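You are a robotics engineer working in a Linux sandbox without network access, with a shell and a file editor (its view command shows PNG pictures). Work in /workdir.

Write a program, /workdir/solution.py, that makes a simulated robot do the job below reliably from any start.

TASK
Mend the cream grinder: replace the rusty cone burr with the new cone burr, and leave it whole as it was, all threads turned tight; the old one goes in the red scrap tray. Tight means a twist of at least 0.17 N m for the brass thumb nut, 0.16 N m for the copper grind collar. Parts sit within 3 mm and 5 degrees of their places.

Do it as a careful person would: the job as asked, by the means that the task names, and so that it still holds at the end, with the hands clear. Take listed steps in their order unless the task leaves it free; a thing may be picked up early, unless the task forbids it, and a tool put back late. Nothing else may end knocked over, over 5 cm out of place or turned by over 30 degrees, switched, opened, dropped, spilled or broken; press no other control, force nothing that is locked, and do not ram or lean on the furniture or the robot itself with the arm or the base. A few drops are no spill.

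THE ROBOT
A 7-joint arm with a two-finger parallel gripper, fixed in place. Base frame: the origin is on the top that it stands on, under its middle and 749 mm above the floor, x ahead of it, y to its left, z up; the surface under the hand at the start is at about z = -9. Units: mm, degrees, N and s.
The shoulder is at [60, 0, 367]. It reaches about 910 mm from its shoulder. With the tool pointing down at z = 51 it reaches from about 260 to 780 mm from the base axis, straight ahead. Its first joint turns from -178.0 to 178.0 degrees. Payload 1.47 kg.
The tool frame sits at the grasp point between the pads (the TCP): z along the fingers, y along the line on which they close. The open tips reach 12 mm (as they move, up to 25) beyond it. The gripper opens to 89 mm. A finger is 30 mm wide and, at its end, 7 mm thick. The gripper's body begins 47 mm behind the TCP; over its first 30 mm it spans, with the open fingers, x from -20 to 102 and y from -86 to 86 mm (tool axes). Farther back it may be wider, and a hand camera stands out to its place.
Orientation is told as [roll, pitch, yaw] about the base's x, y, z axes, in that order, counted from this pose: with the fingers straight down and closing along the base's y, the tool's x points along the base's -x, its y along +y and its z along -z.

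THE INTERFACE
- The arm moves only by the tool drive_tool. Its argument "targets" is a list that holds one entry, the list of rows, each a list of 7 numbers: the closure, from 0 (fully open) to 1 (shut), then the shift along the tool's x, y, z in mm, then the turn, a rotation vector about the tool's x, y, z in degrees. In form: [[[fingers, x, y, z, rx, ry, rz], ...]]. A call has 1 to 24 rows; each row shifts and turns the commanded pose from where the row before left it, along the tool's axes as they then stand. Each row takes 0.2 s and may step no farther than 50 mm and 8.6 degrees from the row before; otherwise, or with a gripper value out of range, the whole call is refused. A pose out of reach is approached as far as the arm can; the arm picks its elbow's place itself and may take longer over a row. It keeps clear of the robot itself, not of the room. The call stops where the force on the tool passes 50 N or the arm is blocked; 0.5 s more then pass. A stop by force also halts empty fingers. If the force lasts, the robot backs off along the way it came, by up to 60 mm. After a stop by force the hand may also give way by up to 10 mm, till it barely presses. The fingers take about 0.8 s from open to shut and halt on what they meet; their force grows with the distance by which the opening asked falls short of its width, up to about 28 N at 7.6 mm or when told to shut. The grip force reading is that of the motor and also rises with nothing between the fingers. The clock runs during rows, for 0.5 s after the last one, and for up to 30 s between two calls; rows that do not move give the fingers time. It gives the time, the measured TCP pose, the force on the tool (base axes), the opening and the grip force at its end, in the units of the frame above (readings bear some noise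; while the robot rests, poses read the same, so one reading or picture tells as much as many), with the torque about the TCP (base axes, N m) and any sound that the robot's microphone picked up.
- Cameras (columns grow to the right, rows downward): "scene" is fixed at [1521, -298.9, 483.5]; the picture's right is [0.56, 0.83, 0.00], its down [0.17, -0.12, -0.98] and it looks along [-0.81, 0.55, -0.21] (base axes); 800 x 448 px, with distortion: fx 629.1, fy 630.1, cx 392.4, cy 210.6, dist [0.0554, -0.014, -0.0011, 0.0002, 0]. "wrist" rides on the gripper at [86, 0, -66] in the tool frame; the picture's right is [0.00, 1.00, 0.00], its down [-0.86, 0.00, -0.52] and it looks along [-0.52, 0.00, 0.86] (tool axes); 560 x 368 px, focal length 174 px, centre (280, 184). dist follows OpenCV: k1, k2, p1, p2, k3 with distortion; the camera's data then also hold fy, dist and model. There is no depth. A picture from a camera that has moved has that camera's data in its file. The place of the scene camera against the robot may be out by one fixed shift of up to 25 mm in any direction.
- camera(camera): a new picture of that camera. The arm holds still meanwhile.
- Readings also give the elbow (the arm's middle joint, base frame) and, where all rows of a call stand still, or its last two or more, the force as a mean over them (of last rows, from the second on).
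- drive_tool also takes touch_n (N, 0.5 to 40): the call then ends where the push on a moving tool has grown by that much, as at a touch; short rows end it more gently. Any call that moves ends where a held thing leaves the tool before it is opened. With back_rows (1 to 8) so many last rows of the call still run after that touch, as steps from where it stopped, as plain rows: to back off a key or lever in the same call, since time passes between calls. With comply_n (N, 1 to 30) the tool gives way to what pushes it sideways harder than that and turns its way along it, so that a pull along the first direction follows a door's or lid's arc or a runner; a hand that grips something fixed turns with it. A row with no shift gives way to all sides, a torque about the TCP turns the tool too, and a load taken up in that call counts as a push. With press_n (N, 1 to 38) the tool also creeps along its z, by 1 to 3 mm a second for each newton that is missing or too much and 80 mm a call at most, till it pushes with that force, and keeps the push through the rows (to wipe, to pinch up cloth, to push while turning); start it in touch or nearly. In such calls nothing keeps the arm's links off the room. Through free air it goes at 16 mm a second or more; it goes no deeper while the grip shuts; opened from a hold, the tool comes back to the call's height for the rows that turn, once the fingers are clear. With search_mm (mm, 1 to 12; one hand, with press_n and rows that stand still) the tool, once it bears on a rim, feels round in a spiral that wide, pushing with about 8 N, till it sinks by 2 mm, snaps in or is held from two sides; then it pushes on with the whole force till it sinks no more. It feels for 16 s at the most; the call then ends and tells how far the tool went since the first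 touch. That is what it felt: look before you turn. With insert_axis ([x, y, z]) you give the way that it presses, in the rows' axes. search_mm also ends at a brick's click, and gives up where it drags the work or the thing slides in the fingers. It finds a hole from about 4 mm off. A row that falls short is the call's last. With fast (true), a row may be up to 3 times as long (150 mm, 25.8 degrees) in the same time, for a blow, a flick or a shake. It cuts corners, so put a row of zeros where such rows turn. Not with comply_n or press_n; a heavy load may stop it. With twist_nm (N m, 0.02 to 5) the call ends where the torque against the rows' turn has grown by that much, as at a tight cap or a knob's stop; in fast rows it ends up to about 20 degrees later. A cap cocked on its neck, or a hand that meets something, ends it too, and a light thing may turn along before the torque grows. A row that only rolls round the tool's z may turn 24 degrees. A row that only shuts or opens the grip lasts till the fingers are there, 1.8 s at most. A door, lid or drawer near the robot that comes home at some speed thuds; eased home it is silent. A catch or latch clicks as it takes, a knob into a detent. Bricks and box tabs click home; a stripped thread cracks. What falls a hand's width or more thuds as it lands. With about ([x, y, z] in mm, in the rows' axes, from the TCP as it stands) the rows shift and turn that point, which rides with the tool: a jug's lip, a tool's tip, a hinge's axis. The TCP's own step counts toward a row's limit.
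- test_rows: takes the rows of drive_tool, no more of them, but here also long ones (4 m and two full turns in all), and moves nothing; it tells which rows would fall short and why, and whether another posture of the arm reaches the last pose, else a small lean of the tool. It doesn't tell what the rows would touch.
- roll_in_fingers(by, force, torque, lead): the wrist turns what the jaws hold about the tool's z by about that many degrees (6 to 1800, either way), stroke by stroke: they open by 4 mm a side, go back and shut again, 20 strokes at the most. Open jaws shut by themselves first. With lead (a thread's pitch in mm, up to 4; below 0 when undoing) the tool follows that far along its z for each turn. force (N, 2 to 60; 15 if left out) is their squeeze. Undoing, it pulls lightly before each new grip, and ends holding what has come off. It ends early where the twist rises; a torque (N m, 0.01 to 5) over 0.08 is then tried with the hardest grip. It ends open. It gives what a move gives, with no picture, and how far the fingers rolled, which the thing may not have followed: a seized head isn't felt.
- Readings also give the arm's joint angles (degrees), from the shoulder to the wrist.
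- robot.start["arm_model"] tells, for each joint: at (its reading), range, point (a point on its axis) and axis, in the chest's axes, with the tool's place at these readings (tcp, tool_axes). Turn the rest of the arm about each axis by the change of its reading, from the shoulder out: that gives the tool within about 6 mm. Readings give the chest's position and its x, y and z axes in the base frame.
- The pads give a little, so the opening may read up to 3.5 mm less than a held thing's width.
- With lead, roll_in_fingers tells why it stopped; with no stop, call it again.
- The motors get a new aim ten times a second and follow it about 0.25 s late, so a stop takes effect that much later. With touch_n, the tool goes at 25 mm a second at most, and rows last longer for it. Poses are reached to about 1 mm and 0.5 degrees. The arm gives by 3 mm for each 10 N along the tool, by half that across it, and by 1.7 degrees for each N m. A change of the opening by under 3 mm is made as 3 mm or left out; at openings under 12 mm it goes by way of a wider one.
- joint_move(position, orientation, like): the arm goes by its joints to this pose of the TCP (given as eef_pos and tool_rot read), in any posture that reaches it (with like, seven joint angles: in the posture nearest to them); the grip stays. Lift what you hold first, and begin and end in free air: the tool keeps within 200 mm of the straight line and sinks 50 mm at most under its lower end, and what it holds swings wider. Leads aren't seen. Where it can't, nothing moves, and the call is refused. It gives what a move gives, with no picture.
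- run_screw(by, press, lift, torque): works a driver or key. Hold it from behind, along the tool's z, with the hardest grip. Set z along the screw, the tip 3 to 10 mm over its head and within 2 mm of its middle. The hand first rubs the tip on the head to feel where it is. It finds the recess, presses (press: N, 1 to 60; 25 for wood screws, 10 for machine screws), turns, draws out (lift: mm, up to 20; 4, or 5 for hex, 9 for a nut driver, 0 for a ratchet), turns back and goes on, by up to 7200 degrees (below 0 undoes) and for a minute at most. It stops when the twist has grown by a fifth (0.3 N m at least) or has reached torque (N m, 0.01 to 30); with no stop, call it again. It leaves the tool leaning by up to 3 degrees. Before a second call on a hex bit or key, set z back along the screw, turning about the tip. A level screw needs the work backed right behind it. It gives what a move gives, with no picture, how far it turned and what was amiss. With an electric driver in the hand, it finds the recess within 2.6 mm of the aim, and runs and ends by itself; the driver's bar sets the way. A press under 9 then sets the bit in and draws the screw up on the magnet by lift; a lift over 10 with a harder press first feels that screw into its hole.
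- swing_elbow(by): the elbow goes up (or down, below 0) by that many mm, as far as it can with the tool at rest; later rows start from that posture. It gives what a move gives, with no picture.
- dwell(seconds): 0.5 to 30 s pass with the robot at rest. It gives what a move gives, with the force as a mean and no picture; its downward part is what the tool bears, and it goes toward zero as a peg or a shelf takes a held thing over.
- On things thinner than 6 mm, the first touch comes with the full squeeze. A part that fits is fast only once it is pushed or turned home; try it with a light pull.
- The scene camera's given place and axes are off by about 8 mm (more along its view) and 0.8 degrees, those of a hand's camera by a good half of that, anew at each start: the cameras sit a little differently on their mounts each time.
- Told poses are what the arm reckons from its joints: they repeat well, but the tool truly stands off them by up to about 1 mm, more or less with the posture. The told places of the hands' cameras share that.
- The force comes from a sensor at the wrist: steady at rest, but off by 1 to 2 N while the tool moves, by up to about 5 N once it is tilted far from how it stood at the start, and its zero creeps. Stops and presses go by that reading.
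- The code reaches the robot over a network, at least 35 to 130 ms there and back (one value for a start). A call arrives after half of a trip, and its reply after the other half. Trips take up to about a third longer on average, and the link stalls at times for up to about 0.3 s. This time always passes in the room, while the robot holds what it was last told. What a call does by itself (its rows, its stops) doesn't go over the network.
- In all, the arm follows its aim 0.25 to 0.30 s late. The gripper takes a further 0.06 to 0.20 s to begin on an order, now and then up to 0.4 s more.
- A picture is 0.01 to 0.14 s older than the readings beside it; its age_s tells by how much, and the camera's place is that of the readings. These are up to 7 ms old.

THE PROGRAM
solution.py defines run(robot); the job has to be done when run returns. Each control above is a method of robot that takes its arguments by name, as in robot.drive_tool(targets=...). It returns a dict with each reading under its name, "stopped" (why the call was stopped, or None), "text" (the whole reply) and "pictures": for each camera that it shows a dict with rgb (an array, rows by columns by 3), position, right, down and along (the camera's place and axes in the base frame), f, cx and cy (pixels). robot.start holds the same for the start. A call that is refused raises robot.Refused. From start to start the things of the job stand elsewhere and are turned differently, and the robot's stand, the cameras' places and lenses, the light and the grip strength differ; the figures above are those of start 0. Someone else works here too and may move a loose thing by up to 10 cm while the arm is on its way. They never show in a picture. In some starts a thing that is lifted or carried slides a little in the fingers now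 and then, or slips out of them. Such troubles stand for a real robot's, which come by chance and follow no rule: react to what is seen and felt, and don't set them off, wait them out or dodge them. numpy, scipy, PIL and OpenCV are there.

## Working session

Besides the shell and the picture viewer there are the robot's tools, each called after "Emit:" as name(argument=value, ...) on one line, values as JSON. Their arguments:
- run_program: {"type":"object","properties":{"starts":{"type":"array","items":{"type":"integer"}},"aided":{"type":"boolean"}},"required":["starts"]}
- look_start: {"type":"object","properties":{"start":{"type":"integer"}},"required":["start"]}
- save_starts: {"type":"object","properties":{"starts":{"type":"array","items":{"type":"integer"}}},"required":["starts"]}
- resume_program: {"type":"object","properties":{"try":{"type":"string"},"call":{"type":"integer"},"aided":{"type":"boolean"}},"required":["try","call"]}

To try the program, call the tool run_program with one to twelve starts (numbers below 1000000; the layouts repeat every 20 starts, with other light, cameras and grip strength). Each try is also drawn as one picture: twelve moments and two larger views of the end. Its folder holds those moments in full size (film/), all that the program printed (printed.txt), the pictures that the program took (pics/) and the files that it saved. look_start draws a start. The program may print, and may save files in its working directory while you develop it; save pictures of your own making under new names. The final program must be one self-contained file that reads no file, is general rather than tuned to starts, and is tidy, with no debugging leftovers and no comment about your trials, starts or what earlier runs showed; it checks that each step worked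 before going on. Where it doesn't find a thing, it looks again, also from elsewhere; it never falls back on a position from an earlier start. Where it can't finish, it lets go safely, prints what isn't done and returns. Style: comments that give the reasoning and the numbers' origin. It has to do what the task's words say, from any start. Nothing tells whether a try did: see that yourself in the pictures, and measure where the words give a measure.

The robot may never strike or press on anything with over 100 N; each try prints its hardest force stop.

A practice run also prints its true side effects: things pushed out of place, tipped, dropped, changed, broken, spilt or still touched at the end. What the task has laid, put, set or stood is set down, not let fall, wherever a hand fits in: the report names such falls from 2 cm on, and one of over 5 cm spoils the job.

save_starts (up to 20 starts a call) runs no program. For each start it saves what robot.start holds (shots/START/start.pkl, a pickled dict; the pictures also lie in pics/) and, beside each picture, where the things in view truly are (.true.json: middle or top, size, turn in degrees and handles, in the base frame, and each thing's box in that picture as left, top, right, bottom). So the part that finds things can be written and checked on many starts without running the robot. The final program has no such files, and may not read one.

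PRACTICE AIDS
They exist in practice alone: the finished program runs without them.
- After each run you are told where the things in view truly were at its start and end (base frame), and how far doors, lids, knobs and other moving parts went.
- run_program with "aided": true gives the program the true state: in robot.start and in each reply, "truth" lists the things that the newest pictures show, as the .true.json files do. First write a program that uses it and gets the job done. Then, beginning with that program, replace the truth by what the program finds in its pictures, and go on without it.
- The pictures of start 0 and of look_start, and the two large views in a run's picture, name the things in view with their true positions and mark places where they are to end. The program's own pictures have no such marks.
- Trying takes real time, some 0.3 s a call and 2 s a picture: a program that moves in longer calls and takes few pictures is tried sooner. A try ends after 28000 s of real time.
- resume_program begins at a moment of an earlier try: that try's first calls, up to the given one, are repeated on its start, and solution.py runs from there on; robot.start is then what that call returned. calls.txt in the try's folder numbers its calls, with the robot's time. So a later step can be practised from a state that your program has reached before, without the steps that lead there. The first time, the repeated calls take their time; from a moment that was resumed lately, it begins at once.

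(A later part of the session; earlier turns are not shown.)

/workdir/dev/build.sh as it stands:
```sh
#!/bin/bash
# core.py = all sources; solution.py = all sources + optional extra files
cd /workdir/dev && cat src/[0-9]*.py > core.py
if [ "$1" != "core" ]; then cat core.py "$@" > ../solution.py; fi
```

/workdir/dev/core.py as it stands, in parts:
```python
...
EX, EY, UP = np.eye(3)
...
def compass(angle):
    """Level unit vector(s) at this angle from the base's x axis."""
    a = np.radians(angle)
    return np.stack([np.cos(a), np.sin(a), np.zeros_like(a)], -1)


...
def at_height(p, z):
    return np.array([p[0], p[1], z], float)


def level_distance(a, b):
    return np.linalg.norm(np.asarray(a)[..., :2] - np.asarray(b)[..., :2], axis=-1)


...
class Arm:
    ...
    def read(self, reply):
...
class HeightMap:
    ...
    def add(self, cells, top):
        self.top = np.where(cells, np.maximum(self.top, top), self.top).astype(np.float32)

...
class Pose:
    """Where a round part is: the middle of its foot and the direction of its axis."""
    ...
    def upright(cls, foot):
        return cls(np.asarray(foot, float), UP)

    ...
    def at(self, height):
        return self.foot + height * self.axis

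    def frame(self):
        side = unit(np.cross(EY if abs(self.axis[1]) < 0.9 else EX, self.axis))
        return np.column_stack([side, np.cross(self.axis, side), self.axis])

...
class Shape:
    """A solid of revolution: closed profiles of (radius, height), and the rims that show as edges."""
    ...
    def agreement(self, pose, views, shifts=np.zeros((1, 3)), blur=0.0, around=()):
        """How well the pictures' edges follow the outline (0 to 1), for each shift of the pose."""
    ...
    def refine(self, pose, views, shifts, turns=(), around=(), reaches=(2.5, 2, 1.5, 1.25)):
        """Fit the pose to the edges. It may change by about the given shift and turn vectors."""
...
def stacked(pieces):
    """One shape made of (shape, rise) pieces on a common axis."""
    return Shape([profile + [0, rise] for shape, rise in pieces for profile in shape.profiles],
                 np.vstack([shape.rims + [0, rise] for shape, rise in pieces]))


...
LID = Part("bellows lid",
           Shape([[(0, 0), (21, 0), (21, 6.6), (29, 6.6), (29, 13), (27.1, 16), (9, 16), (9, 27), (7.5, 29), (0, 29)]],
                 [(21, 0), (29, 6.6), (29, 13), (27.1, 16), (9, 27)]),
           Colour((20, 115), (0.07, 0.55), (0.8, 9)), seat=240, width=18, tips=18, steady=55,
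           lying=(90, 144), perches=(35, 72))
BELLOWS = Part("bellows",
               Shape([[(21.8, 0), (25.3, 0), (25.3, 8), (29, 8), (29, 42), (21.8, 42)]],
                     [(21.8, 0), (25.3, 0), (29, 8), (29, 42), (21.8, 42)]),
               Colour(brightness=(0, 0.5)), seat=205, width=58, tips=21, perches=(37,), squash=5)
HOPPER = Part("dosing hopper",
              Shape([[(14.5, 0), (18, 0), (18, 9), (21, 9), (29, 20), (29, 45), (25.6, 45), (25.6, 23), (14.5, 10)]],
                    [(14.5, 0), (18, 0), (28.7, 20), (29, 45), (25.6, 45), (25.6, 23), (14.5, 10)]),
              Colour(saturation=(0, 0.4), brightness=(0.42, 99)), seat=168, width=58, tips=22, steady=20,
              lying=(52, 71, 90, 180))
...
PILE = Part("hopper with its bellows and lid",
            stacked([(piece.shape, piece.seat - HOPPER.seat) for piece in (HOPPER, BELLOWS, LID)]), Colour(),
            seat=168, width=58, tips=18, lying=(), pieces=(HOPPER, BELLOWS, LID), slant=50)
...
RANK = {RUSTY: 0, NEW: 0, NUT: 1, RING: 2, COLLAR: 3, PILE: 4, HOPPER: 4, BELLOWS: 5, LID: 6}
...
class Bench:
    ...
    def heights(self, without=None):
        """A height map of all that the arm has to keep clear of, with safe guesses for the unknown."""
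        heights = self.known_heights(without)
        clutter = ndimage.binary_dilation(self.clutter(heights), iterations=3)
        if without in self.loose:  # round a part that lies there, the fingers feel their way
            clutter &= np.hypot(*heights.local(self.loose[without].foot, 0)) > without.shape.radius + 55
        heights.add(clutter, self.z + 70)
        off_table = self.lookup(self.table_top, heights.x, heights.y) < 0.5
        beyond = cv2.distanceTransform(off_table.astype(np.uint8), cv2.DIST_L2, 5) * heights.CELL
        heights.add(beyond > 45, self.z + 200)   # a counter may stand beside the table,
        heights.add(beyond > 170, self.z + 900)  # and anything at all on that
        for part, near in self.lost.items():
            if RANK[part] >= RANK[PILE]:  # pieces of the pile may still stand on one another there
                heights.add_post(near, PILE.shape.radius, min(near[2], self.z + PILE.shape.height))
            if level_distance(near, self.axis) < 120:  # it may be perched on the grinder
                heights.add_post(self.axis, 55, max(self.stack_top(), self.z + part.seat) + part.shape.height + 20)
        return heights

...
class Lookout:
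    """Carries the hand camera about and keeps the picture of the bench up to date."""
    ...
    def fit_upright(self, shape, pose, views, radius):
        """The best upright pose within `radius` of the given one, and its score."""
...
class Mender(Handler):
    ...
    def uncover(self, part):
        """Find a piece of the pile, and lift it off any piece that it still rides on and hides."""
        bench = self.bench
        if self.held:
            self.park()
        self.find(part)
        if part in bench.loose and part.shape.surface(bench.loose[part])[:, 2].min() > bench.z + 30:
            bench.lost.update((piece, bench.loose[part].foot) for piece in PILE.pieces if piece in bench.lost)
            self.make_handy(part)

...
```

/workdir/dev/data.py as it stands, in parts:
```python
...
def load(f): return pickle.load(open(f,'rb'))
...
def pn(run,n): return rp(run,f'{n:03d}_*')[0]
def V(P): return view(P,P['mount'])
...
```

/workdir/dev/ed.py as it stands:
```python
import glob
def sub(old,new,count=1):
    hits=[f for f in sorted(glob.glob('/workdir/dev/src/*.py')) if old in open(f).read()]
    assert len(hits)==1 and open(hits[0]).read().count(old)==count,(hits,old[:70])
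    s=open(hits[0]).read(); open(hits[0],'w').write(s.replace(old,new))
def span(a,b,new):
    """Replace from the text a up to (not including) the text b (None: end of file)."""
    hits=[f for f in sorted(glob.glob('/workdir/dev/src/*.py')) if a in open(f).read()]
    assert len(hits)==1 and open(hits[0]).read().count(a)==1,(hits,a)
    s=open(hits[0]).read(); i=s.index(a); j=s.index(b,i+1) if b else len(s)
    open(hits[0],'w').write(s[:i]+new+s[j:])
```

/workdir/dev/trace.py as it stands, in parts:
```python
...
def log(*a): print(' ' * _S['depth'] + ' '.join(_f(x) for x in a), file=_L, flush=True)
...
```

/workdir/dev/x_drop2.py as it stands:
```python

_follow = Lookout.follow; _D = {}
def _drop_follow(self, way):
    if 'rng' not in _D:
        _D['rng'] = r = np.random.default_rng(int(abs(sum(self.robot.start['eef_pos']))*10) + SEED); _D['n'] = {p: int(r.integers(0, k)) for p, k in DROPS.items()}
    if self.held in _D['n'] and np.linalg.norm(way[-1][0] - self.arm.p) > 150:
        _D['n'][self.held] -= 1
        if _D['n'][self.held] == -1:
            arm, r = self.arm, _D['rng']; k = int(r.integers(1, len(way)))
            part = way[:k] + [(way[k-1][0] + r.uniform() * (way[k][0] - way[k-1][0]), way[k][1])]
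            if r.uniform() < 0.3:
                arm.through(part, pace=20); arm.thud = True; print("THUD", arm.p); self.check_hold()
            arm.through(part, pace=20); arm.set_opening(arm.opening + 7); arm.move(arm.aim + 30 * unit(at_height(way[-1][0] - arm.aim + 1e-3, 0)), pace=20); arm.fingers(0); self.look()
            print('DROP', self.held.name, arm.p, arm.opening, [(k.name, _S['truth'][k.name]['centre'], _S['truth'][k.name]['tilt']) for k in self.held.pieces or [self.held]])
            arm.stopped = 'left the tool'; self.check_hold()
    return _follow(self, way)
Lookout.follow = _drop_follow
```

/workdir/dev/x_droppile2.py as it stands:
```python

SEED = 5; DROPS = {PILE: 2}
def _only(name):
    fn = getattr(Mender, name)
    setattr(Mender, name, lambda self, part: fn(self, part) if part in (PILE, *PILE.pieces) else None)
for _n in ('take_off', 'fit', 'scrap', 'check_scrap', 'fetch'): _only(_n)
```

View /workdir/v/s.png

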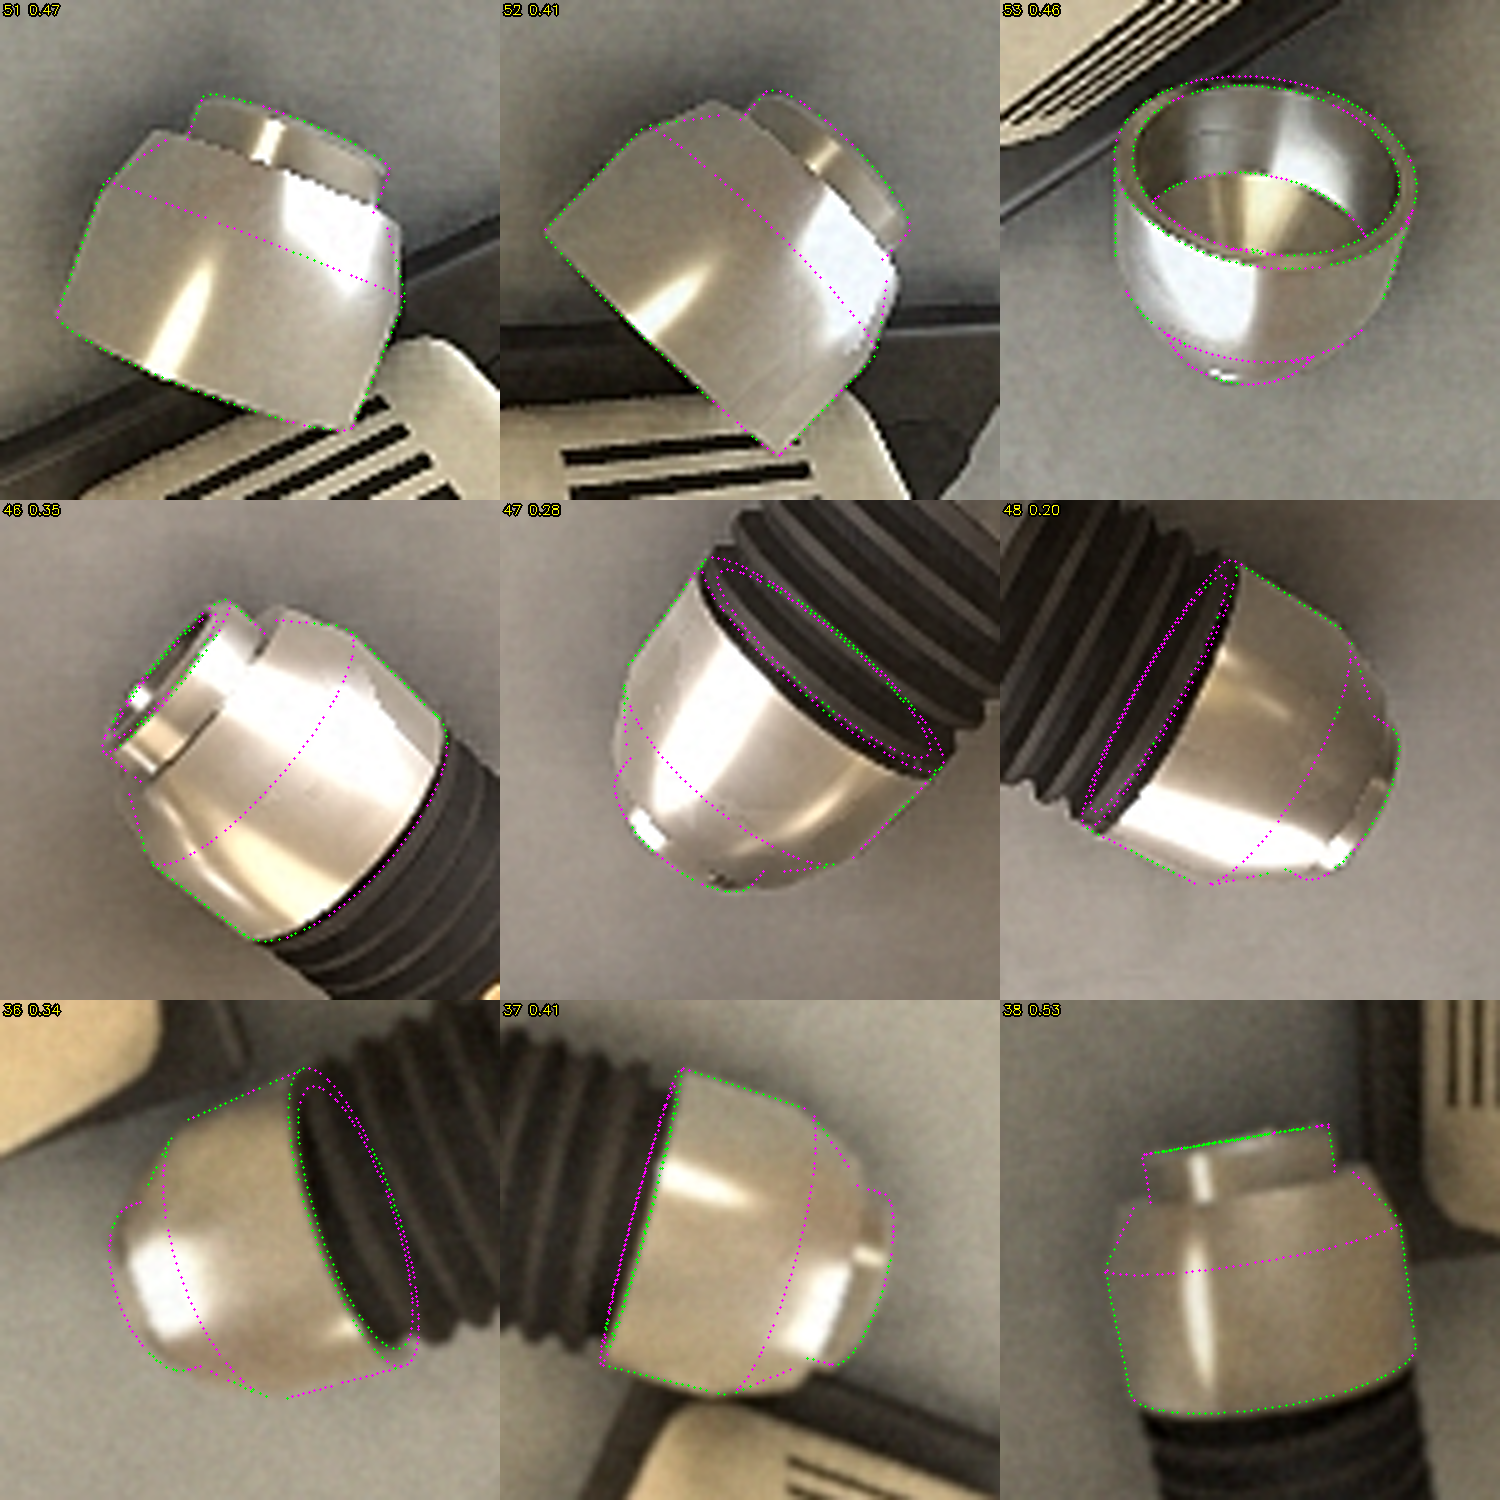

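```bash
cd /workdir/dev; python3 - <<'E'
from data import *
from core import *
import re
def mk(r,h,mid):
    return Shape([[(14.5, 0), (18, 0), (18, h), (r, h), (29, 20), (29, 45), (25.6, 45), (25.6, 23), (14.5, 10)]],
                    [(14.5, 0), (18, 0), (r,h), (29, 45), (25.6, 45), (25.6, 23), (14.5, 10)]+([(28.7,20)] if mid else []))
shapes=[HOPPER.shape,mk(23,9,0),mk(24,9,0),mk(23,8,0),mk(24,8,0),mk(23,8,1)]
for d in sorted(glob.glob('/workdir/runs/04[1237]_*')):
    L=open(d+'/log.txt').read(); run=d.split('/')[-1]; seen=set()
    if run=='047_start7': continue
    for m in re.finditer(r'>examine (hopper) .*?=resting_places \w+ -> \(\(([\d.]+), P\(\[(.*?)\] t([\d.]+)@(-?\d+)',L,re.S):
        ns=[int(x) for x in re.findall(r'pic (\d+)',m.group(0))][-3:]
        if float(m.group(2))<0.3: continue
        t=np.radians(float(m.group(4))); pose=Pose(np.array(m.group(3).split(),float),np.sin(t)*compass(float(m.group(5)))+np.cos(t)*UP)
        key=tuple((pose.at(21)//15).tolist())
        if key in seen: continue
        seen.add(key); vs=[V(pn(run,n)) for n in ns]
        print(run,m.group(4),np.array([s.agreement(s.refine(pose,vs,np.diag([3,3,1.5]),5*pose.frame().T[:2]),vs)[0] for s in shapes]))
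piles=[stacked([(s,0),(BELLOWS.shape,37),(LID.shape,72)]) for s in shapes]
for d in sorted(glob.glob('/workdir/runs/045_*'))[:6]:
    for tag in ('take_loose','fit'):
        P=load(sorted(glob.glob(d+f'/p*_{tag}.pkl'))[-1]); v=V(P); c=np.array(P['truth']['dosing hopper']['centre'])
        pose=Pose.upright(at_height(c,P['bench']['axis'][2]+(168 if tag=='fit' else 0)))
        rs=[Lookout.fit_upright(None,s,pose,[v],4) for s in piles]
        print(d[-11:],tag,np.array([r[1] for r in rs]),np.array([level_distance(r[0].foot,rs[0][0].foot) for r in rs]))
E
```

```text
042_start11 86.2 [0.45 0.54 0.51 0.5  0.49 0.43]
042_start13 86.3 [0.44 0.53 0.55 0.53 0.52 0.45]
042_start13 0.1 [0.72 0.72 0.72 0.72 0.72 0.72]
042_start15 0.1 [0.75 0.76 0.76 0.76 0.75 0.75]
042_start15 0.0 [0.73 0.74 0.73 0.74 0.73 0.74]
043_start53 6.8 [0.81 0.82 0.82 0.82 0.82 0.81]
047_start2 89.9 [0.29 0.44 0.47 0.35 0.37 0.3 ]
047_start2 0.1 [0.77 0.78 0.77 0.78 0.78 0.77]
047_start4 71.1 [0.46 0.57 0.57 0.54 0.52 0.47]
045_start53 take_loose [0.56 0.56 0.56 0.56 0.56 0.56] [0. 0. 0. 0. 0. 0.]
045_start53 fit [0.53 0.53 0.53 0.53 0.53 0.53] [0. 0. 0. 0. 0. 0.]
045_start60 take_loose [0.56 0.56 0.56 0.56 0.56 0.56] [0.   0.   0.   0.   0.   0.01]
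045_start60 fit [0.54 0.54 0.54 0.54 0.54 0.54] [0. 0. 0. 0. 0. 0.]
045_start61 take_loose [0.55 0.55 0.55 0.55 0.55 0.55] [0. 0. 0. 0. 0. 0.]
045_start61 fit [0.52 0.52 0.52 0.52 0.52 0.52] [0.   0.   0.   0.   0.   0.01]
045_start63 take_loose [0.53 0.53 0.53 0.53 0.53 0.53] [0. 0. 0. 0. 0. 0.]
045_start63 fit [0.52 0.52 0.52 0.52 0.52 0.52] [0. 0. 0. 0. 0. 0.]
045_start65 take_loose [0.58 0.58 0.58 0.58 0.58 0.58] [0. 0. 0. 0. 0. 0.]
045_start65 fit [0.51 0.51 0.51 0.51 0.51 0.51] [0. 0. 0. 0. 0. 0.]
045_start67 take_loose [0.55 0.55 0.55 0.55 0.55 0.55] [0. 0. 0. 0. 0. 0.]
045_start67 fit [0.52 0.52 0.52 0.52 0.52 0.52] [0. 0. 0. 0. 0. 0.]
```

```bash
cd /workdir/dev; python3 - <<'E'
from ed import *
sub('(18, 9), (21, 9), (29, 20)','(18, 9), (23.5, 9), (29, 20)')
sub('(18, 0), (28.7, 20), (29, 45)','(18, 0), (23.5, 9), (29, 45)')
sub('''            bench.lost.update((piece, bench.loose[part].foot) for piece in PILE.pieces if piece in bench.lost)
''','''            rim = bench.loose[part].at(8)  # each piece plugs this deep into the next
            bench.lost.update((piece, rim) for piece in PILE.pieces if piece in bench.lost)
''')
E
./build.sh trace.py x_drop2.py x_droppile2.py; python3 -c "import core"; grep -n -A16 'def check_hold' core.py; grep -n -A24 'def put_down_rest' core.py; grep -n -A16 'def withdraw' core.py
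```

```text
1201:    def check_hold(self):
1202-        """If the fingers have lost their part, note where, and say so."""
1203-        arm, part = self.arm, self.held
1204-        thud, arm.thud = arm.thud, False
1205-        if not part or part in self.bench.lost:
1206-            return
1207-        # As a pile falls, the fingers may catch one of its upper pieces, and then only the sound tells.
1208-        if "left the tool" in arm.stopped or arm.opening < part.width - part.squash - 7 or part.pieces and thud:
1209-            self.bench.lose(part, arm.p)
1210-            if not part.pieces:
1211-                self.held = None
1212-            raise Trouble(f"the {part.name} slipped out of the fingers")
1213-
1214-    def follow(self, way):
1215-        """Go along a planned way; slowly with a part, so that it is not flung if it slips. True on arrival."""
1216-        self.arm.through(way, pace=20 if self.held else ROW_SHIFT, rest=1)
1217-        self.check_hold()
1696:    def put_down_rest(self, part):
1697-        """Put down whatever piece of a fallen pile has stayed in the fingers."""
1698-        arm = self.arm
1699-        arm.fingers(0)
1700-        if arm.opening > 6 and self.lower(arm.aim - 8 * UP, 8):  # there is one, and nothing bears it
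1701-            self.park()
1702-            self.bench.lose(part, self.bench.loose[part].at(part.shape.height))
1703-        else:
1704-            self.let_go(FULL_OPENING)
1705-
1706-    def make_handy(self, part):
1707-        """Find a part if it is lost, and bring it to where and how it can be taken from above."""
1708-        if self.held in self.bench.lost:
1709-            self.put_down_rest(self.held)
1710-        for _ in range(6):
1711-            self.find(part)
1712-            if part not in self.bench.loose or self.is_handy(part):
1713-                return
1714-            self.shift(part)
1715-        raise Trouble(f"the {part.name} will not stand up")
1716-
1717-
1718-# ---------------------------------------------------------------- the repair
1719-
1720-WIND = 140.0  # how far the hand rolls to either side in a screwing stroke
2020:    def withdraw(self):
2021-        """Put down whatever is in the fingers, and lift the hand clear."""
2022-        arm = self.arm
2023-        if self.held:
2024-            try:
2025-                self.park()
2026-            except Trouble:
2027-                if self.held:  # whatever is under it will have to do
2028-                    self.lower(at_height(arm.aim, self.bench.z), 40)
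2029-                    self.let_go(FULL_OPENING)
2030-        if self.bench:
2031-            self.travel([(at_height(self.bench.axis, self.OVERHEAD), hand(azimuth(self.bench.axis)))])
2032-
2033-    def uncover(self, part):
2034-        """Find a piece of the pile, and lift it off any piece that it still rides on and hides."""
2035-        bench = self.bench
2036-        if self.held:
```

```bash
cd /workdir/dev; python3 - <<'E'
from ed import *
sub('''            if RANK[part] >= RANK[PILE]:  # pieces of the pile may still stand on one another there
''','''            piled = RANK[part] >= RANK[PILE]
            if piled:  # the pieces may still stand on one another there
''')
sub('''            if level_distance(near, self.axis) < 120:  # it may be perched''','''            if piled or level_distance(near, self.axis) < 120:  # it may be perched''')
E
./build.sh trace.py x_drop2.py x_droppile2.py; python3 -c "import core"
```

```text
(no output)
```

Emit:
run_program(starts=[2,5,7,14,18,6,8,10,11,13,15,17], aided=true)

```text
start 2: the program ran to its end; ended at 144 s after 88 calls; force stops 0; side effects: none; picture: runs/048_start2/film.png
truly, at the start (base frame, mm): cream grinder middle [252.0, 375.0, 87.0], turned -37.0 degrees; new cone burr middle [372.0, 189.0, 23.0], turned 11.0 degrees; dosing hopper middle [264.0, 390.0, 187.0], turned -37.0 degrees; bellows middle [264.0, 390.0, 222.0], turned -37.0 degrees; bellows lid middle [264.0, 390.0, 251.0], turned -37.0 degrees; copper grind collar middle [264.0, 390.0, 156.0], turned -37.0 degrees; red scrap tray top [189.0, 692.0, 0.0], turned -55.0 degrees; spare part card middle [363.0, 220.0, 8.0], turned -74.0 degrees
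truly, at the end (base frame, mm): cream grinder middle [252.0, 375.0, 87.0], turned -37.0 degrees; new cone burr middle [372.0, 189.0, 23.0], turned 11.0 degrees; dosing hopper middle [263.0, 391.0, 187.0], turned 2.0 degrees; bellows middle [263.0, 391.0, 222.0], turned 2.0 degrees; bellows lid middle [263.0, 391.0, 251.0], turned 2.0 degrees; copper grind collar middle [264.0, 390.0, 156.0], turned -37.0 degrees; red scrap tray top [189.0, 692.0, 0.0], turned -55.0 degrees; spare part card middle [363.0, 220.0, 8.0], turned -74.0 degrees
THUD [244.  435.4 231.6]
Trying again: the hopper with its bellows and lid slipped out of the fingers.
The grinder is mended.

start 5: the program ran to its end; ended at 2439 s after 863 calls; force stops 0; side effects: burr lid on the floor; picture: runs/048_start5/film.png
truly, at the start (base frame, mm): cream grinder middle [382.0, 213.0, 85.0], turned -103.0 degrees; new cone burr middle [249.0, 64.0, 21.0], turned 178.0 degrees; dosing hopper middle [400.0, 209.0, 185.0], turned -103.0 degrees; bellows middle [400.0, 209.0, 220.0], turned -103.0 degrees; bellows lid middle [400.0, 209.0, 249.0], turned -103.0 degrees; copper grind collar middle [400.0, 209.0, 154.0], turned -103.0 degrees; red scrap tray top [650.0, 99.0, -2.0], turned 154.0 degrees; grinder leaflet middle [184.0, -215.0, 127.0], turned -174.0 degrees
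truly, at the end (base frame, mm): cream grinder middle [421.0, 209.0, 85.0], turned -106.0 degrees; new cone burr middle [249.0, 64.0, 21.0], turned 178.0 degrees; dosing hopper middle [439.0, 204.0, 185.0], turned 10.0 degrees; bellows middle [170.0, 130.0, 15.0], turned -123.0 degrees; brass thumb nut middle [439.0, 204.0, 172.0], turned -106.0 degrees; copper grind collar middle [439.0, 204.0, 154.0], turned -103.0 degrees; red scrap tray top [650.0, 99.0, -2.0], turned 154.0 degrees
DROP hopper with its bellows and lid [441.9  67.9 109. ] 17.6 [('dosing hopper', [436.0, 78.0, 17.0], 1), ('bellows', [437.0, 78.0, 52.0], 1), ('bellows lid', [438.0, 78.0, 81.0], 1)]
Trying again: the hopper with its bellows and lid slipped out of the fingers.
Trying again: the hopper with its bellows and lid does not sit right.
Trying again: the hopper with its bellows and lid is nowhere to be seen.
Going on piece by piece: the hopper with its bellows and lid is nowhere to be seen.
Trying again: the bellows lid is nowhere to be seen.
Trying again: the bellows lid is nowhere to be seen.
Trying again: the bellows lid is nowhere to be seen.
Giving up: the bellows lid is nowhere to be seen.
Not done: find the bellows lid; find the bellows; find the dosing hopper; fit the dosing hopper; fit the bellows; fit the bellows lid; see that the rusty cone burr is still in the tray.

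start 7: the program ran to its end; ended at 177 s after 98 calls; force stops 0; side effects: none; picture: runs/048_start7/film.png
truly, at the start (base frame, mm): cream grinder middle [561.0, 200.0, 89.0], turned -42.0 degrees; new cone burr middle [802.0, 180.0, 25.0], turned -147.0 degrees; dosing hopper middle [574.0, 214.0, 189.0], turned -42.0 degrees; bellows middle [574.0, 214.0, 224.0], turned -42.0 degrees; bellows lid middle [574.0, 214.0, 253.0], turned -42.0 degrees; copper grind collar middle [574.0, 214.0, 158.0], turned -42.0 degrees; red scrap tray top [340.0, 355.0, 2.0], turned 1.0 degrees
truly, at the end (base frame, mm): cream grinder middle [561.0, 200.0, 89.0], turned -42.0 degrees; new cone burr middle [802.0, 180.0, 25.0], turned -147.0 degrees; dosing hopper middle [575.0, 214.0, 189.0], turned -43.0 degrees; bellows middle [575.0, 214.0, 224.0], turned -43.0 degrees; bellows lid middle [575.0, 214.0, 253.0], turned -43.0 degrees; copper grind collar middle [574.0, 214.0, 158.0], turned -42.0 degrees; red scrap tray top [340.0, 355.0, 2.0], turned 1.0 degrees; spare part card middle [767.0, 219.0, 10.0], turned -12.0 degrees
truly, parts that move: brown cake box right front ear turns from 90 (shut) to 0 (open) degrees: -0 at the start, -0 to -0 on the way, -0 at the end
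THUD [616.7  68.8 165.2]
Trying again: the hopper with its bellows and lid slipped out of the fingers.
The grinder is mended.

start 14: the program ran to its end; ended at 2527 s after 804 calls; force stops 0; side effects: burr bellows on the floor; picture: runs/048_start14/film.png
truly, at the start (base frame, mm): cream grinder middle [481.0, 149.0, 83.0], turned -103.0 degrees; new cone burr middle [400.0, -175.0, 4.0], turned -4.0 degrees; dosing hopper middle [500.0, 144.0, 182.0], turned -103.0 degrees; bellows middle [500.0, 144.0, 218.0], turned -103.0 degrees; bellows lid middle [500.0, 144.0, 246.0], turned -103.0 degrees; copper grind collar middle [500.0, 144.0, 152.0], turned -103.0 degrees; red scrap tray top [709.0, 229.0, -4.0], turned -124.0 degrees
truly, at the end (base frame, mm): 
DROP hopper with its bellows and lid [283.3 186.6  93.5] 0.0 [('dosing hopper', [235.0, 241.0, 20.0], 87), ('bellows', [227.0, 278.0, 20.0], 90), ('bellows lid', [227.0, 362.0, 8.0], 145)]
Trying again: the hopper with its bellows and lid slipped out of the fingers.
Trying again: the hopper with its bellows and lid is nowhere to be seen.
Trying again: the hopper with its bellows and lid is nowhere to be seen.
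Going on piece by piece: the hopper with its bellows and lid is nowhere to be seen.
Trying again: the bellows slipped out of the fingers.
Trying again: the bellows is nowhere to be seen.
Trying again: the bellows is nowhere to be seen.
Giving up: the bellows is nowhere to be seen.
Not done: fit the bellows; fit the bellows lid; see that the rusty cone burr is still in the tray.

start 18: the program ran to its end; ended at 165 s after 84 calls; force stops 0; side effects: none; picture: runs/048_start18/film.png
truly, at the start (base frame, mm): cream grinder middle [433.0, -281.0, 87.0], turned -44.0 degrees; new cone burr middle [685.0, -333.0, 23.0], turned -142.0 degrees; dosing hopper middle [446.0, -267.0, 187.0], turned -44.0 degrees; bellows middle [446.0, -267.0, 222.0], turned -44.0 degrees; bellows lid middle [446.0, -267.0, 251.0], turned -44.0 degrees; copper grind collar middle [446.0, -267.0, 156.0], turned -44.0 degrees; red scrap tray top [433.0, 20.0, 0.0], turned -26.0 degrees
truly, at the end (base frame, mm): cream grinder middle [433.0, -281.0, 87.0], turned -44.0 degrees; new cone burr middle [685.0, -333.0, 23.0], turned -142.0 degrees; dosing hopper middle [446.0, -268.0, 187.0], turned -41.0 degrees; bellows middle [446.0, -268.0, 222.0], turned -41.0 degrees; bellows lid middle [446.0, -268.0, 251.0], turned -41.0 degrees; copper grind collar middle [446.0, -267.0, 156.0], turned -44.0 degrees; red scrap tray top [433.0, 20.0, 0.0], turned -26.0 degrees
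THUD [ 269.  -401.7  173.6]
Trying again: the hopper with its bellows and lid slipped out of the fingers.
The grinder is mended.

start 6: the program ran to its end; ended at 139 s after 76 calls; force stops 0; side effects: none; picture: runs/048_start6/film.png
truly, at the start (base frame, mm): cream grinder middle [219.0, 420.0, 82.0], turned -144.0 degrees; new cone burr middle [231.0, 113.0, 18.0], turned 130.0 degrees; dosing hopper middle [231.0, 404.0, 182.0], turned -144.0 degrees; bellows middle [231.0, 404.0, 218.0], turned -144.0 degrees; bellows lid middle [231.0, 404.0, 246.0], turned -144.0 degrees; copper grind collar middle [231.0, 404.0, 151.0], turned -144.0 degrees; red scrap tray top [439.0, 524.0, -5.0], turned -128.0 degrees
truly, at the end (base frame, mm): cream grinder middle [219.0, 420.0, 82.0], turned -144.0 degrees; new cone burr middle [231.0, 113.0, 18.0], turned 130.0 degrees; dosing hopper middle [231.0, 405.0, 182.0], turned -105.0 degrees; bellows middle [232.0, 404.0, 218.0], turned -105.0 degrees; bellows lid middle [231.0, 405.0, 246.0], turned -102.0 degrees; copper grind collar middle [231.0, 404.0, 151.0], turned -144.0 degrees; red scrap tray top [439.0, 524.0, -5.0], turned -128.0 degrees
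DROP hopper with its bellows and lid [449.2 403.9 202. ] 0.0 [('dosing hopper', [432.0, 406.0, 14.0], 0), ('bellows', [433.0, 406.0, 49.0], 0), ('bellows lid', [433.0, 407.0, 78.0], 0)]
Trying again: the hopper with its bellows and lid slipped out of the fingers.
The grinder is mended.

start 8: the program ran to its end; ended at 183 s after 98 calls; force stops 0; side effects: none; picture: runs/048_start8/film.png
truly, at the start (base frame, mm): cream grinder middle [584.0, -44.0, 90.0], turned -45.0 degrees; new cone burr middle [806.0, -161.0, 19.0], turned -106.0 degrees; dosing hopper middle [597.0, -31.0, 190.0], turned -45.0 degrees; bellows middle [597.0, -31.0, 225.0], turned -45.0 degrees; bellows lid middle [597.0, -31.0, 254.0], turned -45.0 degrees; copper grind collar middle [597.0, -31.0, 159.0], turned -45.0 degrees; red scrap tray top [433.0, 145.0, 3.0], turned -35.0 degrees
truly, at the end (base frame, mm): cream grinder middle [584.0, -44.0, 90.0], turned -45.0 degrees; new cone burr middle [806.0, -161.0, 19.0], turned -106.0 degrees; dosing hopper middle [597.0, -31.0, 190.0], turned -46.0 degrees; bellows middle [597.0, -31.0, 225.0], turned -46.0 degrees; bellows lid middle [597.0, -31.0, 254.0], turned -46.0 degrees; copper grind collar middle [597.0, -31.0, 159.0], turned -45.0 degrees; red scrap tray top [433.0, 145.0, 3.0], turned -35.0 degrees; spare part card middle [769.0, -104.0, 11.0], turned -43.0 degrees
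THUD [ 602.4 -188.5  160.7]
Trying again: the hopper with its bellows and lid slipped out of the fingers.
The grinder is mended.

start 10: the program ran to its end; ended at 776 s after 325 calls; force stops 0; side effects: none; picture: runs/048_start10/film.png
truly, at the start (base frame, mm): cream grinder middle [465.0, 227.0, 83.0], turned -38.0 degrees; new cone burr middle [741.0, 162.0, 4.0], turned 13.0 degrees; dosing hopper middle [477.0, 242.0, 183.0], turned -38.0 degrees; bellows middle [477.0, 242.0, 218.0], turned -38.0 degrees; bellows lid middle [477.0, 242.0, 247.0], turned -38.0 degrees; copper grind collar middle [477.0, 242.0, 152.0], turned -38.0 degrees; red scrap tray top [278.0, 260.0, -4.0], turned -23.0 degrees
truly, at the end (base frame, mm): cream grinder middle [465.0, 227.0, 83.0], turned -38.0 degrees; new cone burr middle [741.0, 162.0, 4.0], turned 13.0 degrees; dosing hopper middle [477.0, 242.0, 183.0], turned -48.0 degrees; bellows middle [476.0, 241.0, 218.0], turned 42.0 degrees; bellows lid middle [476.0, 241.0, 247.0], turned 26.0 degrees; copper grind collar middle [477.0, 242.0, 152.0], turned -38.0 degrees; red scrap tray top [278.0, 260.0, -4.0], turned -23.0 degrees; red scrap tray middle [278.0, 260.0, 5.0], turned -23.0 degrees
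DROP hopper with its bellows and lid [479.8 110.8 231.7] 0.0 [('dosing hopper', [583.0, 242.0, 19.0], 71), ('bellows', [381.0, -117.0, 13.0], 180), ('bellows lid', [350.0, -177.0, 7.0], 0)]
Trying again: the hopper with its bellows and lid slipped out of the fingers.
Trying again: the hopper with its bellows and lid is nowhere to be seen.
Trying again: the hopper with its bellows and lid is nowhere to be seen.
Going on piece by piece: the hopper with its bellows and lid is nowhere to be seen.
The grinder is mended.

start 11: the program ran to its end; ended at 173 s after 97 calls; force stops 0; side effects: none; picture: runs/048_start11/film.png
truly, at the start (base frame, mm): cream grinder middle [379.0, 299.0, 88.0], turned -3.0 degrees; new cone burr middle [693.0, 353.0, 9.0], turned -13.0 degrees; dosing hopper middle [380.0, 318.0, 187.0], turned -3.0 degrees; bellows middle [380.0, 318.0, 223.0], turned -3.0 degrees; bellows lid middle [380.0, 318.0, 251.0], turned -3.0 degrees; copper grind collar middle [380.0, 318.0, 157.0], turned -3.0 degrees; red scrap tray top [153.0, 356.0, 1.0], turned -35.0 degrees
truly, at the end (base frame, mm): cream grinder middle [379.0, 299.0, 88.0], turned -3.0 degrees; new cone burr middle [693.0, 353.0, 9.0], turned -13.0 degrees; dosing hopper middle [380.0, 317.0, 187.0], turned -1.0 degrees; bellows middle [380.0, 317.0, 223.0], turned -1.0 degrees; bellows lid middle [380.0, 317.0, 251.0], turned -1.0 degrees; copper grind collar middle [380.0, 318.0, 157.0], turned -3.0 degrees; red scrap tray top [153.0, 356.0, 1.0], turned -35.0 degrees
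THUD [526.6 241.7 146.2]
Trying again: the hopper with its bellows and lid slipped out of the fingers.
The grinder is mended.

start 13: the program ran to its end; ended at 152 s after 77 calls; force stops 0; side effects: none; picture: runs/048_start13/film.png
truly, at the start (base frame, mm): cream grinder middle [168.0, 487.0, 87.0], turned -53.0 degrees; new cone burr middle [298.0, 311.0, 23.0], turned -125.0 degrees; dosing hopper middle [183.0, 498.0, 186.0], turned -53.0 degrees; bellows middle [183.0, 498.0, 222.0], turned -53.0 degrees; bellows lid middle [183.0, 498.0, 250.0], turned -53.0 degrees; copper grind collar middle [183.0, 498.0, 156.0], turned -53.0 degrees; red scrap tray top [7.0, 681.0, 0.0], turned -40.0 degrees
truly, at the end (base frame, mm): cream grinder middle [168.0, 487.0, 87.0], turned -53.0 degrees; new cone burr middle [298.0, 311.0, 23.0], turned -125.0 degrees; dosing hopper middle [184.0, 498.0, 186.0], turned -67.0 degrees; bellows middle [183.0, 498.0, 222.0], turned -67.0 degrees; bellows lid middle [183.0, 497.0, 250.0], turned -67.0 degrees; copper grind collar middle [183.0, 498.0, 156.0], turned -53.0 degrees; red scrap tray top [7.0, 681.0, 0.0], turned -40.0 degrees; red t-shirt middle [381.0, 628.0, 17.0], its own corners (two of the hem, then the upper outer ends) [[351.0, 582.0, -1.0], [382.0, 635.0, -3.0], [441.0, 593.0, -3.0], [284.0, 703.0, -3.0]], the middle of its top edge [402.0, 682.0, -3.0], 22% lying open
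DROP hopper with its bellows and lid [ 54.1 551.9 234.1] 0.0 [('dosing hopper', [50.0, 547.0, 18.0], 0), ('bellows', [49.0, 547.0, 54.0], 0), ('bellows lid', [49.0, 546.0, 82.0], 0)]
Trying again: the hopper with its bellows and lid slipped out of the fingers.
The grinder is mended.

start 15: the program ran to its end; ended at 159 s after 86 calls; force stops 0; side effects: none; picture: runs/048_start15/film.png
truly, at the start (base frame, mm): cream grinder middle [491.0, -229.0, 82.0], turned -38.0 degrees; new cone burr middle [734.0, -258.0, 18.0], turned -71.0 degrees; dosing hopper middle [503.0, -214.0, 181.0], turned -38.0 degrees; bellows middle [503.0, -214.0, 217.0], turned -38.0 degrees; bellows lid middle [503.0, -214.0, 245.0], turned -38.0 degrees; copper grind collar middle [503.0, -214.0, 151.0], turned -38.0 degrees; red scrap tray top [362.0, 113.0, -5.0], turned -82.0 degrees; red scrap tray middle [362.0, 113.0, 3.0], turned -82.0 degrees
truly, at the end (base frame, mm): cream grinder middle [491.0, -229.0, 82.0], turned -38.0 degrees; new cone burr middle [734.0, -258.0, 18.0], turned -71.0 degrees; dosing hopper middle [503.0, -214.0, 181.0], turned -42.0 degrees; bellows middle [503.0, -214.0, 217.0], turned -42.0 degrees; bellows lid middle [503.0, -214.0, 245.0], turned -41.0 degrees; copper grind collar middle [503.0, -214.0, 151.0], turned -38.0 degrees; red scrap tray top [362.0, 113.0, -5.0], turned -82.0 degrees
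THUD [ 343.4 -119.8   83.1]
Trying again: the hopper with its bellows and lid slipped out of the fingers.
The grinder is mended.

start 17: the program ran to its end; ended at 166 s after 94 calls; force stops 0; side effects: none; picture: runs/048_start17/film.png
truly, at the start (base frame, mm): cream grinder middle [508.0, -201.0, 84.0], turned -102.0 degrees; new cone burr middle [692.0, -400.0, 20.0], turned -71.0 degrees; dosing hopper middle [527.0, -205.0, 183.0], turned -102.0 degrees; bellows middle [527.0, -205.0, 219.0], turned -102.0 degrees; bellows lid middle [527.0, -205.0, 247.0], turned -102.0 degrees; copper grind collar middle [527.0, -205.0, 153.0], turned -102.0 degrees; red scrap tray top [483.0, 38.0, -3.0], turned -76.0 degrees
truly, at the end (base frame, mm): cream grinder middle [508.0, -201.0, 84.0], turned -102.0 degrees; new cone burr middle [692.0, -400.0, 20.0], turned -71.0 degrees; dosing hopper middle [527.0, -205.0, 183.0], turned -99.0 degrees; bellows middle [527.0, -205.0, 219.0], turned -99.0 degrees; bellows lid middle [527.0, -205.0, 247.0], turned -99.0 degrees; copper grind collar middle [527.0, -205.0, 153.0], turned -102.0 degrees; red scrap tray top [483.0, 38.0, -3.0], turned -76.0 degrees
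DROP hopper with its bellows and lid [ 444.5 -311.   181.9] 0.0 [('dosing hopper', [471.0, -324.0, 15.0], 0), ('bellows', [471.0, -324.0, 51.0], 0), ('bellows lid', [471.0, -324.0, 79.0], 0)]
Trying again: the hopper with its bellows and lid slipped out of the fingers.
The grinder is mended.
```

```bash
cd /workdir; n=$(grep -n '!!' runs/048_start5/log.txt | head -1 | cut -d: -f1); sed -n "$((n-1)),$((n+112))p" runs/048_start5/log.txt | grep -v 'rz-\?11[0-9]\|pic .* \(find\|examine\|follow\)' | cut -c1-190
```

```text
   #47 pic 11 _drop_follow
  !!offer Trouble('the hopper with its bellows and lid slipped out of the fingers')
>fit pile
 >make_handy pile
  >put_down_rest pile
   #48 t84 4r d[0.0 0.0 0.0] rz0 | [441.9 68.0 109.0] H(108.6 l47.5,16.0) F [-0.2 -2.0 6.2] T0.09 o17.6  true[436.0, 78.0, 17.0] tilt1  
   #49 t86 6r d[-5.8 0.1 5.5] rz0 touch_n=3.00 | [441.8 68.0 108.9] H(108.6 l47.5,15.8) F [1.0 -1.1 1.3] T0.09 o17.6 row 2: touch true[436.0, 78.0, 17.0] tilt1  
   #50 t88 4r d[0.0 0.0 0.0] rz0 | [442.1 68.4 108.8] H(108.6 l47.5,15.8) F [1.1 -1.0 1.1] T0.08 o88.4    
   #51 t89 4r d[34.5 -0.0 -28.9] rz0 | [441.9 68.0 153.9] H(108.6 l47.4,15.8) F [1.1 -1.0 1.1] T0.08 o88.4    
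  >find pile
   >right_elbow [454.2 59.3 179.2] H(145.1 l0.0,-0.0)
    #52 t92 8r d[101.1 10.3 -211.0] rz1 | [455.0 59.5 395.2] H(107.1 l0.1,-0.2) F [0.0 0.1 0.0] T0.00 o88.4    
    #53 t93 1r d[0.0 0.0 0.0] rz0 | [456.0 59.8 395.5] H(145.4 l0.2,-0.1) F [-0.3 0.1 0.0] T0.00 o88.4    
   #55 t95 6r d[1.1 -1.2 216.0] rz0 | [453.9 58.5 179.0] H(145.2 l0.2,-0.1) F [-0.2 0.0 0.2] T0.00 o88.4    
   #58 t101 24r d[4.2 -18.0 -120.0] rz164 | [431.9 75.1 298.8] H(-19.7 l-0.2,0.2) F [0.0 0.0 0.2] T0.00 o88.4    
   #59 t103 6r d[-2.5 -0.5 119.9] rz16 | [429.4 76.6 178.9] H(-35.2 l-0.0,0.3) F [-0.2 0.0 0.2] T0.01 o88.4    
   #62 t106 10r d[1.1 -16.2 -0.1] rz70 | [445.4 82.4 179.0] H(-105.1 l-0.1,-0.1) F [-0.1 0.1 0.1] T0.00 o88.4    
   =resting_places pile -> ((0.67, P([435.3 78.2 -5.3] t1.6@-12)), (0.21, P([607.3 86.9 1.7] t25.1@180)), (0.16, P([588.1 86.9 -4.8] t1.2@-165)), (0.15, P([615.4 142.2 16.4] t60.4@-121)) ..3
   >examine pile [436.6 77.9 45.1]
    #65 t125 4r d[-8.8 12.0 50.0] rz-22 | [435.1 92.8 128.5] H(-83.3 l-0.1,0.1) F [0.0 0.1 0.0] T0.00 o88.4    
    #68 t131 24r d[1.6 21.3 -75.1] rz-140 | [428.2 66.1 204.4] H(56.7 l0.0,-0.0) F [0.3 0.1 0.3] T-0.01 o88.4    
    #69 t132 3r d[-0.0 -0.0 74.9] rz-0 | [428.3 65.4 129.4] H(56.6 l0.0,-0.1) F [-0.1 0.1 0.1] T0.00 o88.4    
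    #72 t137 21r d[1.3 19.2 0.1] rz-90 | [448.9 69.5 128.8] H(146.7 l-0.1,-0.0) F [-0.1 0.2 0.3] T0.00 o88.4    
    =resting_places pile -> ((0.68, P([435.4 77.7 -6.2] t1.4@3)), (0.07, P([449.3 76.6 -6.3] t2.4@-31)), (0.01, P([433.9 101.2 -5.9] t0.7@47)), (-0.00, P([452.7 105.7 -4.9] t2.9@-106))) 
 >make_handy pile
  >find pile
 >take_loose pile
  >right_elbow [442.7 59.3 127.9] H(111.7 l46.5,18.5)
   #74 t140 7r d[-10.3 -1.6 -266.0] rz28 | [455.0 61.4 395.4] H(118.7 l0.2,0.1) F [-0.1 0.1 0.1] T0.00 o88.4    
   #75 t142 1r d[0.0 0.0 0.0] rz0 | [455.7 61.1 395.1] H(112.0 l46.5,18.6) F [1.3 -1.4 0.5] T0.07 o88.4    
  #77 t144 7r d[-202.8 -12.6 173.9] rz0 | [442.2 58.9 127.9] H(111.7 l46.6,18.4) F [1.1 -1.1 1.1] T0.06 o81.6    
  #78 pic 18 take_loose
  =fit_upright -> (P([436.2 77.8 -6.2] t0.0@0), 0.37) 
  >grip pile P([436.2 77.8 -6.2] t0.0@0)
   #79 t149 20r d[-74.4 0.9 62.2] rz0 touch_n=6 | [442.5 59.2 31.5] H(111.7 l46.6,18.4) F [1.1 -1.1 1.1] T0.06 o81.6    
   #80 t150 4r d[-3.9 1.0 3.1] rz0 touch_n=5 | [443.2 59.6 25.7] H(111.7 l46.6,18.4) F [0.9 -1.0 1.2] T0.05 o81.6    
    #81 t152 4r d[0.0 0.0 0.0] rz0 | [443.1 59.6 25.8] H(111.7 l46.6,18.4) F [0.9 -1.1 1.3] T0.06 o57.2    
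   =shut_on P([-11.9 0.0 35.4] t129.9@0) None 27.50
 #82 t153 3r d[19.4 0.0 -16.3] rz0 | [443.0 59.1 51.5] H(111.7 l46.6,18.4) F [1.2 -1.1 -0.3] T0.07 o57.2  true[436.0, 77.0, 42.0] tilt0  
 >insert pile
  >offer pile
   #84 t157 15r d[196.2 144.1 -53.5] rz0 | [546.4 192.4 235.6] H(111.8 l46.6,18.5) F [1.3 -1.2 -0.3] T0.07 o57.2  true[539.0, 211.0, 226.0] tilt0  q[-4, 28, 8, 103, 45, 73, -130]
   #85 pic 19 offer
   =sight_held P([-11.9 0.0 35.4] t129.9@0) -0.00 27.80
    =fit_upright -> (P([399.9 208.6 136.2] t0.0@0), 0.55) 
   =sight_grinder True [400.2 208.5 -5.8] 257.08
   #86 t159 7r d[32.0 -130.0 38.2] rz0 | [406.1 190.7 236.2] H(111.7 l46.5,18.4) F [1.1 -1.2 -0.4] T0.06 o57.2  true[399.0, 209.0, 227.0] tilt0  
  #87 t161 4r d[-15.2 0.0 12.8] rz0 touch_n=4.00 | [406.7 190.7 216.1] H(111.8 l46.6,18.5) F [1.1 -1.1 -0.2] T0.06 o57.2  true[399.0, 209.0, 207.0] tilt0  
  #88 t165 20r d[-24.0 0.5 19.5] rz0 touch_n=3.00 | [407.2 191.0 194.0] H(111.8 l46.6,18.5) F [1.1 -1.3 1.0] T0.07 o57.2 row 16: touch true[400.0, 209.0, 185.0] tilt0  
 #89 t166 4r d[0.0 0.0 0.0] rz0 | [412.9 189.6 194.7] H(111.2 l46.6,17.3) F [11.3 1.4 -1.1] T-0.03 o83.6  heard: thud, thud, thud   
 #90 t168 7r d[83.7 0.0 -70.2] rz0 | [406.4 190.4 302.6] H(111.5 l46.6,18.2) F [1.2 -1.3 1.0] T0.06 o81.6    
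 #91 pic 20 fit
  =fit_upright -> (P([405.6 205.8 136.2] t0.0@0), 0.07) 
 =sight_grinder False [400.2 208.5 -5.8] 257.08
 =sits_right False
 >right_elbow [412.7 200.2 313.2] H(146.5 l0.0,-0.0)
  #92 t171 8r d[48.2 3.2 -75.3] rz-1 | [407.7 198.1 395.4] H(112.2 l0.0,-0.0) F [0.0 0.0 -0.2] T-0.01 o81.6    
  #93 t172 1r d[0.0 0.0 0.0] rz0 | [408.5 197.9 394.7] H(146.5 l0.1,0.1) F [-0.1 -0.2 0.0] T-0.01 o81.6    
 #95 t174 3r d[-2.4 4.7 81.7] rz-0 | [412.2 200.2 313.4] H(146.4 l0.1,0.1) F [-0.2 -0.1 0.0] T0.00 o88.4    
 #96 pic 21 fit
 #99 pic 22 fit
 #102 pic 23 fit
 =sits_right False
!!fit Trouble('the hopper with its bellows and lid does not sit right')
>fit pile
 >make_handy pile
  >find pile
   >follow_grinder
    #104 t184 2r d[0.0 0.1 -35.7] rz-0 | [398.7 223.3 349.5] H(-83.5 l0.0,-0.1) F [0.0 -0.1 -0.2] T-0.01 o88.4    
    =fit_upright -> (P([438.8 203.8 136.2] t0.0@0), 0.35) 
    #113 t194 2r d[-34.8 16.6 -0.1] rz3 | [450.9 194.5 349.2] H(143.6 l0.1,0.0) F [-0.1 -0.2 -0.2] T0.00 o88.4    
    =fit_upright -> (P([438.9 204.0 136.2] t0.0@0), 0.36) 
   >examine pile [438.9 204.0 179.1]
    #122 t204 6r d[30.1 64.2 24.1] rz-0 | [385.9 190.9 312.7] H(-86.6 l11.3,-21.2) F [0.5 -0.5 0.4] T0.03 o88.4    
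    =resting_places pile -> ((0.23, P([452.5 244.9 144.1] t29.0@-107)), (0.20, P([471.9 228.1 142.0] t29.2@-144)), (0.19, P([482.5 202.2 147.7] t30.7@177)), (0.18, P([442.1 204.0 163.3] t0.3
   #131 t222 5r d[4.2 42.7 -28.2] rz-3 | [413.0 200.0 350.7] H(146.4 l0.0,0.2) F [0.1 -0.1 -0.3] T-0.02 o88.4    
   #134 t227 20r d[-25.6 -34.5 73.1] rz134 | [359.7 190.3 274.3] H(11.7 l6.3,-10.0) F [0.4 -0.3 0.0] T0.00 o88.8    
   #137 t231 15r d[26.3 -47.8 -70.4] rz94 | [398.9 223.1 350.1] H(-83.8 l-0.1,-0.2) F [0.0 -0.2 -0.3] T-0.01 o88.4    
   =resting_places pile -> ((0.20, P([512.2 200.7 146.1] t57.2@179)), (0.20, P([469.8 177.6 141.7] t29.9@146)), (0.19, P([475.6 197.8 144.3] t29.6@176)), (0.18, P([495.6 246.2 146.6] t55.4@-
  !!find Trouble('the hopper with its bellows and lid is nowhere to be seen')
>fit pile
 >make_handy pile
  >find pile
   #140 t257 2r d[-0.1 0.1 -0.0] rz-0 | [398.8 223.1 350.0] H(-83.7 l-0.1,-0.2) F [-0.1 -0.2 -0.1] T-0.02 o88.4    
   #143 t261 15r d[-20.0 49.1 71.3] rz-94 | [360.2 190.1 274.0] H(11.6 l6.2,-10.3) F [0.4 -0.2 0.2] T0.00 o88.4    
   #146 t266 20r d[31.0 32.3 -72.3] rz-134 | [412.4 200.9 350.1] H(146.5 l0.1,-0.1) F [0.1 -0.1 0.0] T-0.02 o88.4    
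```

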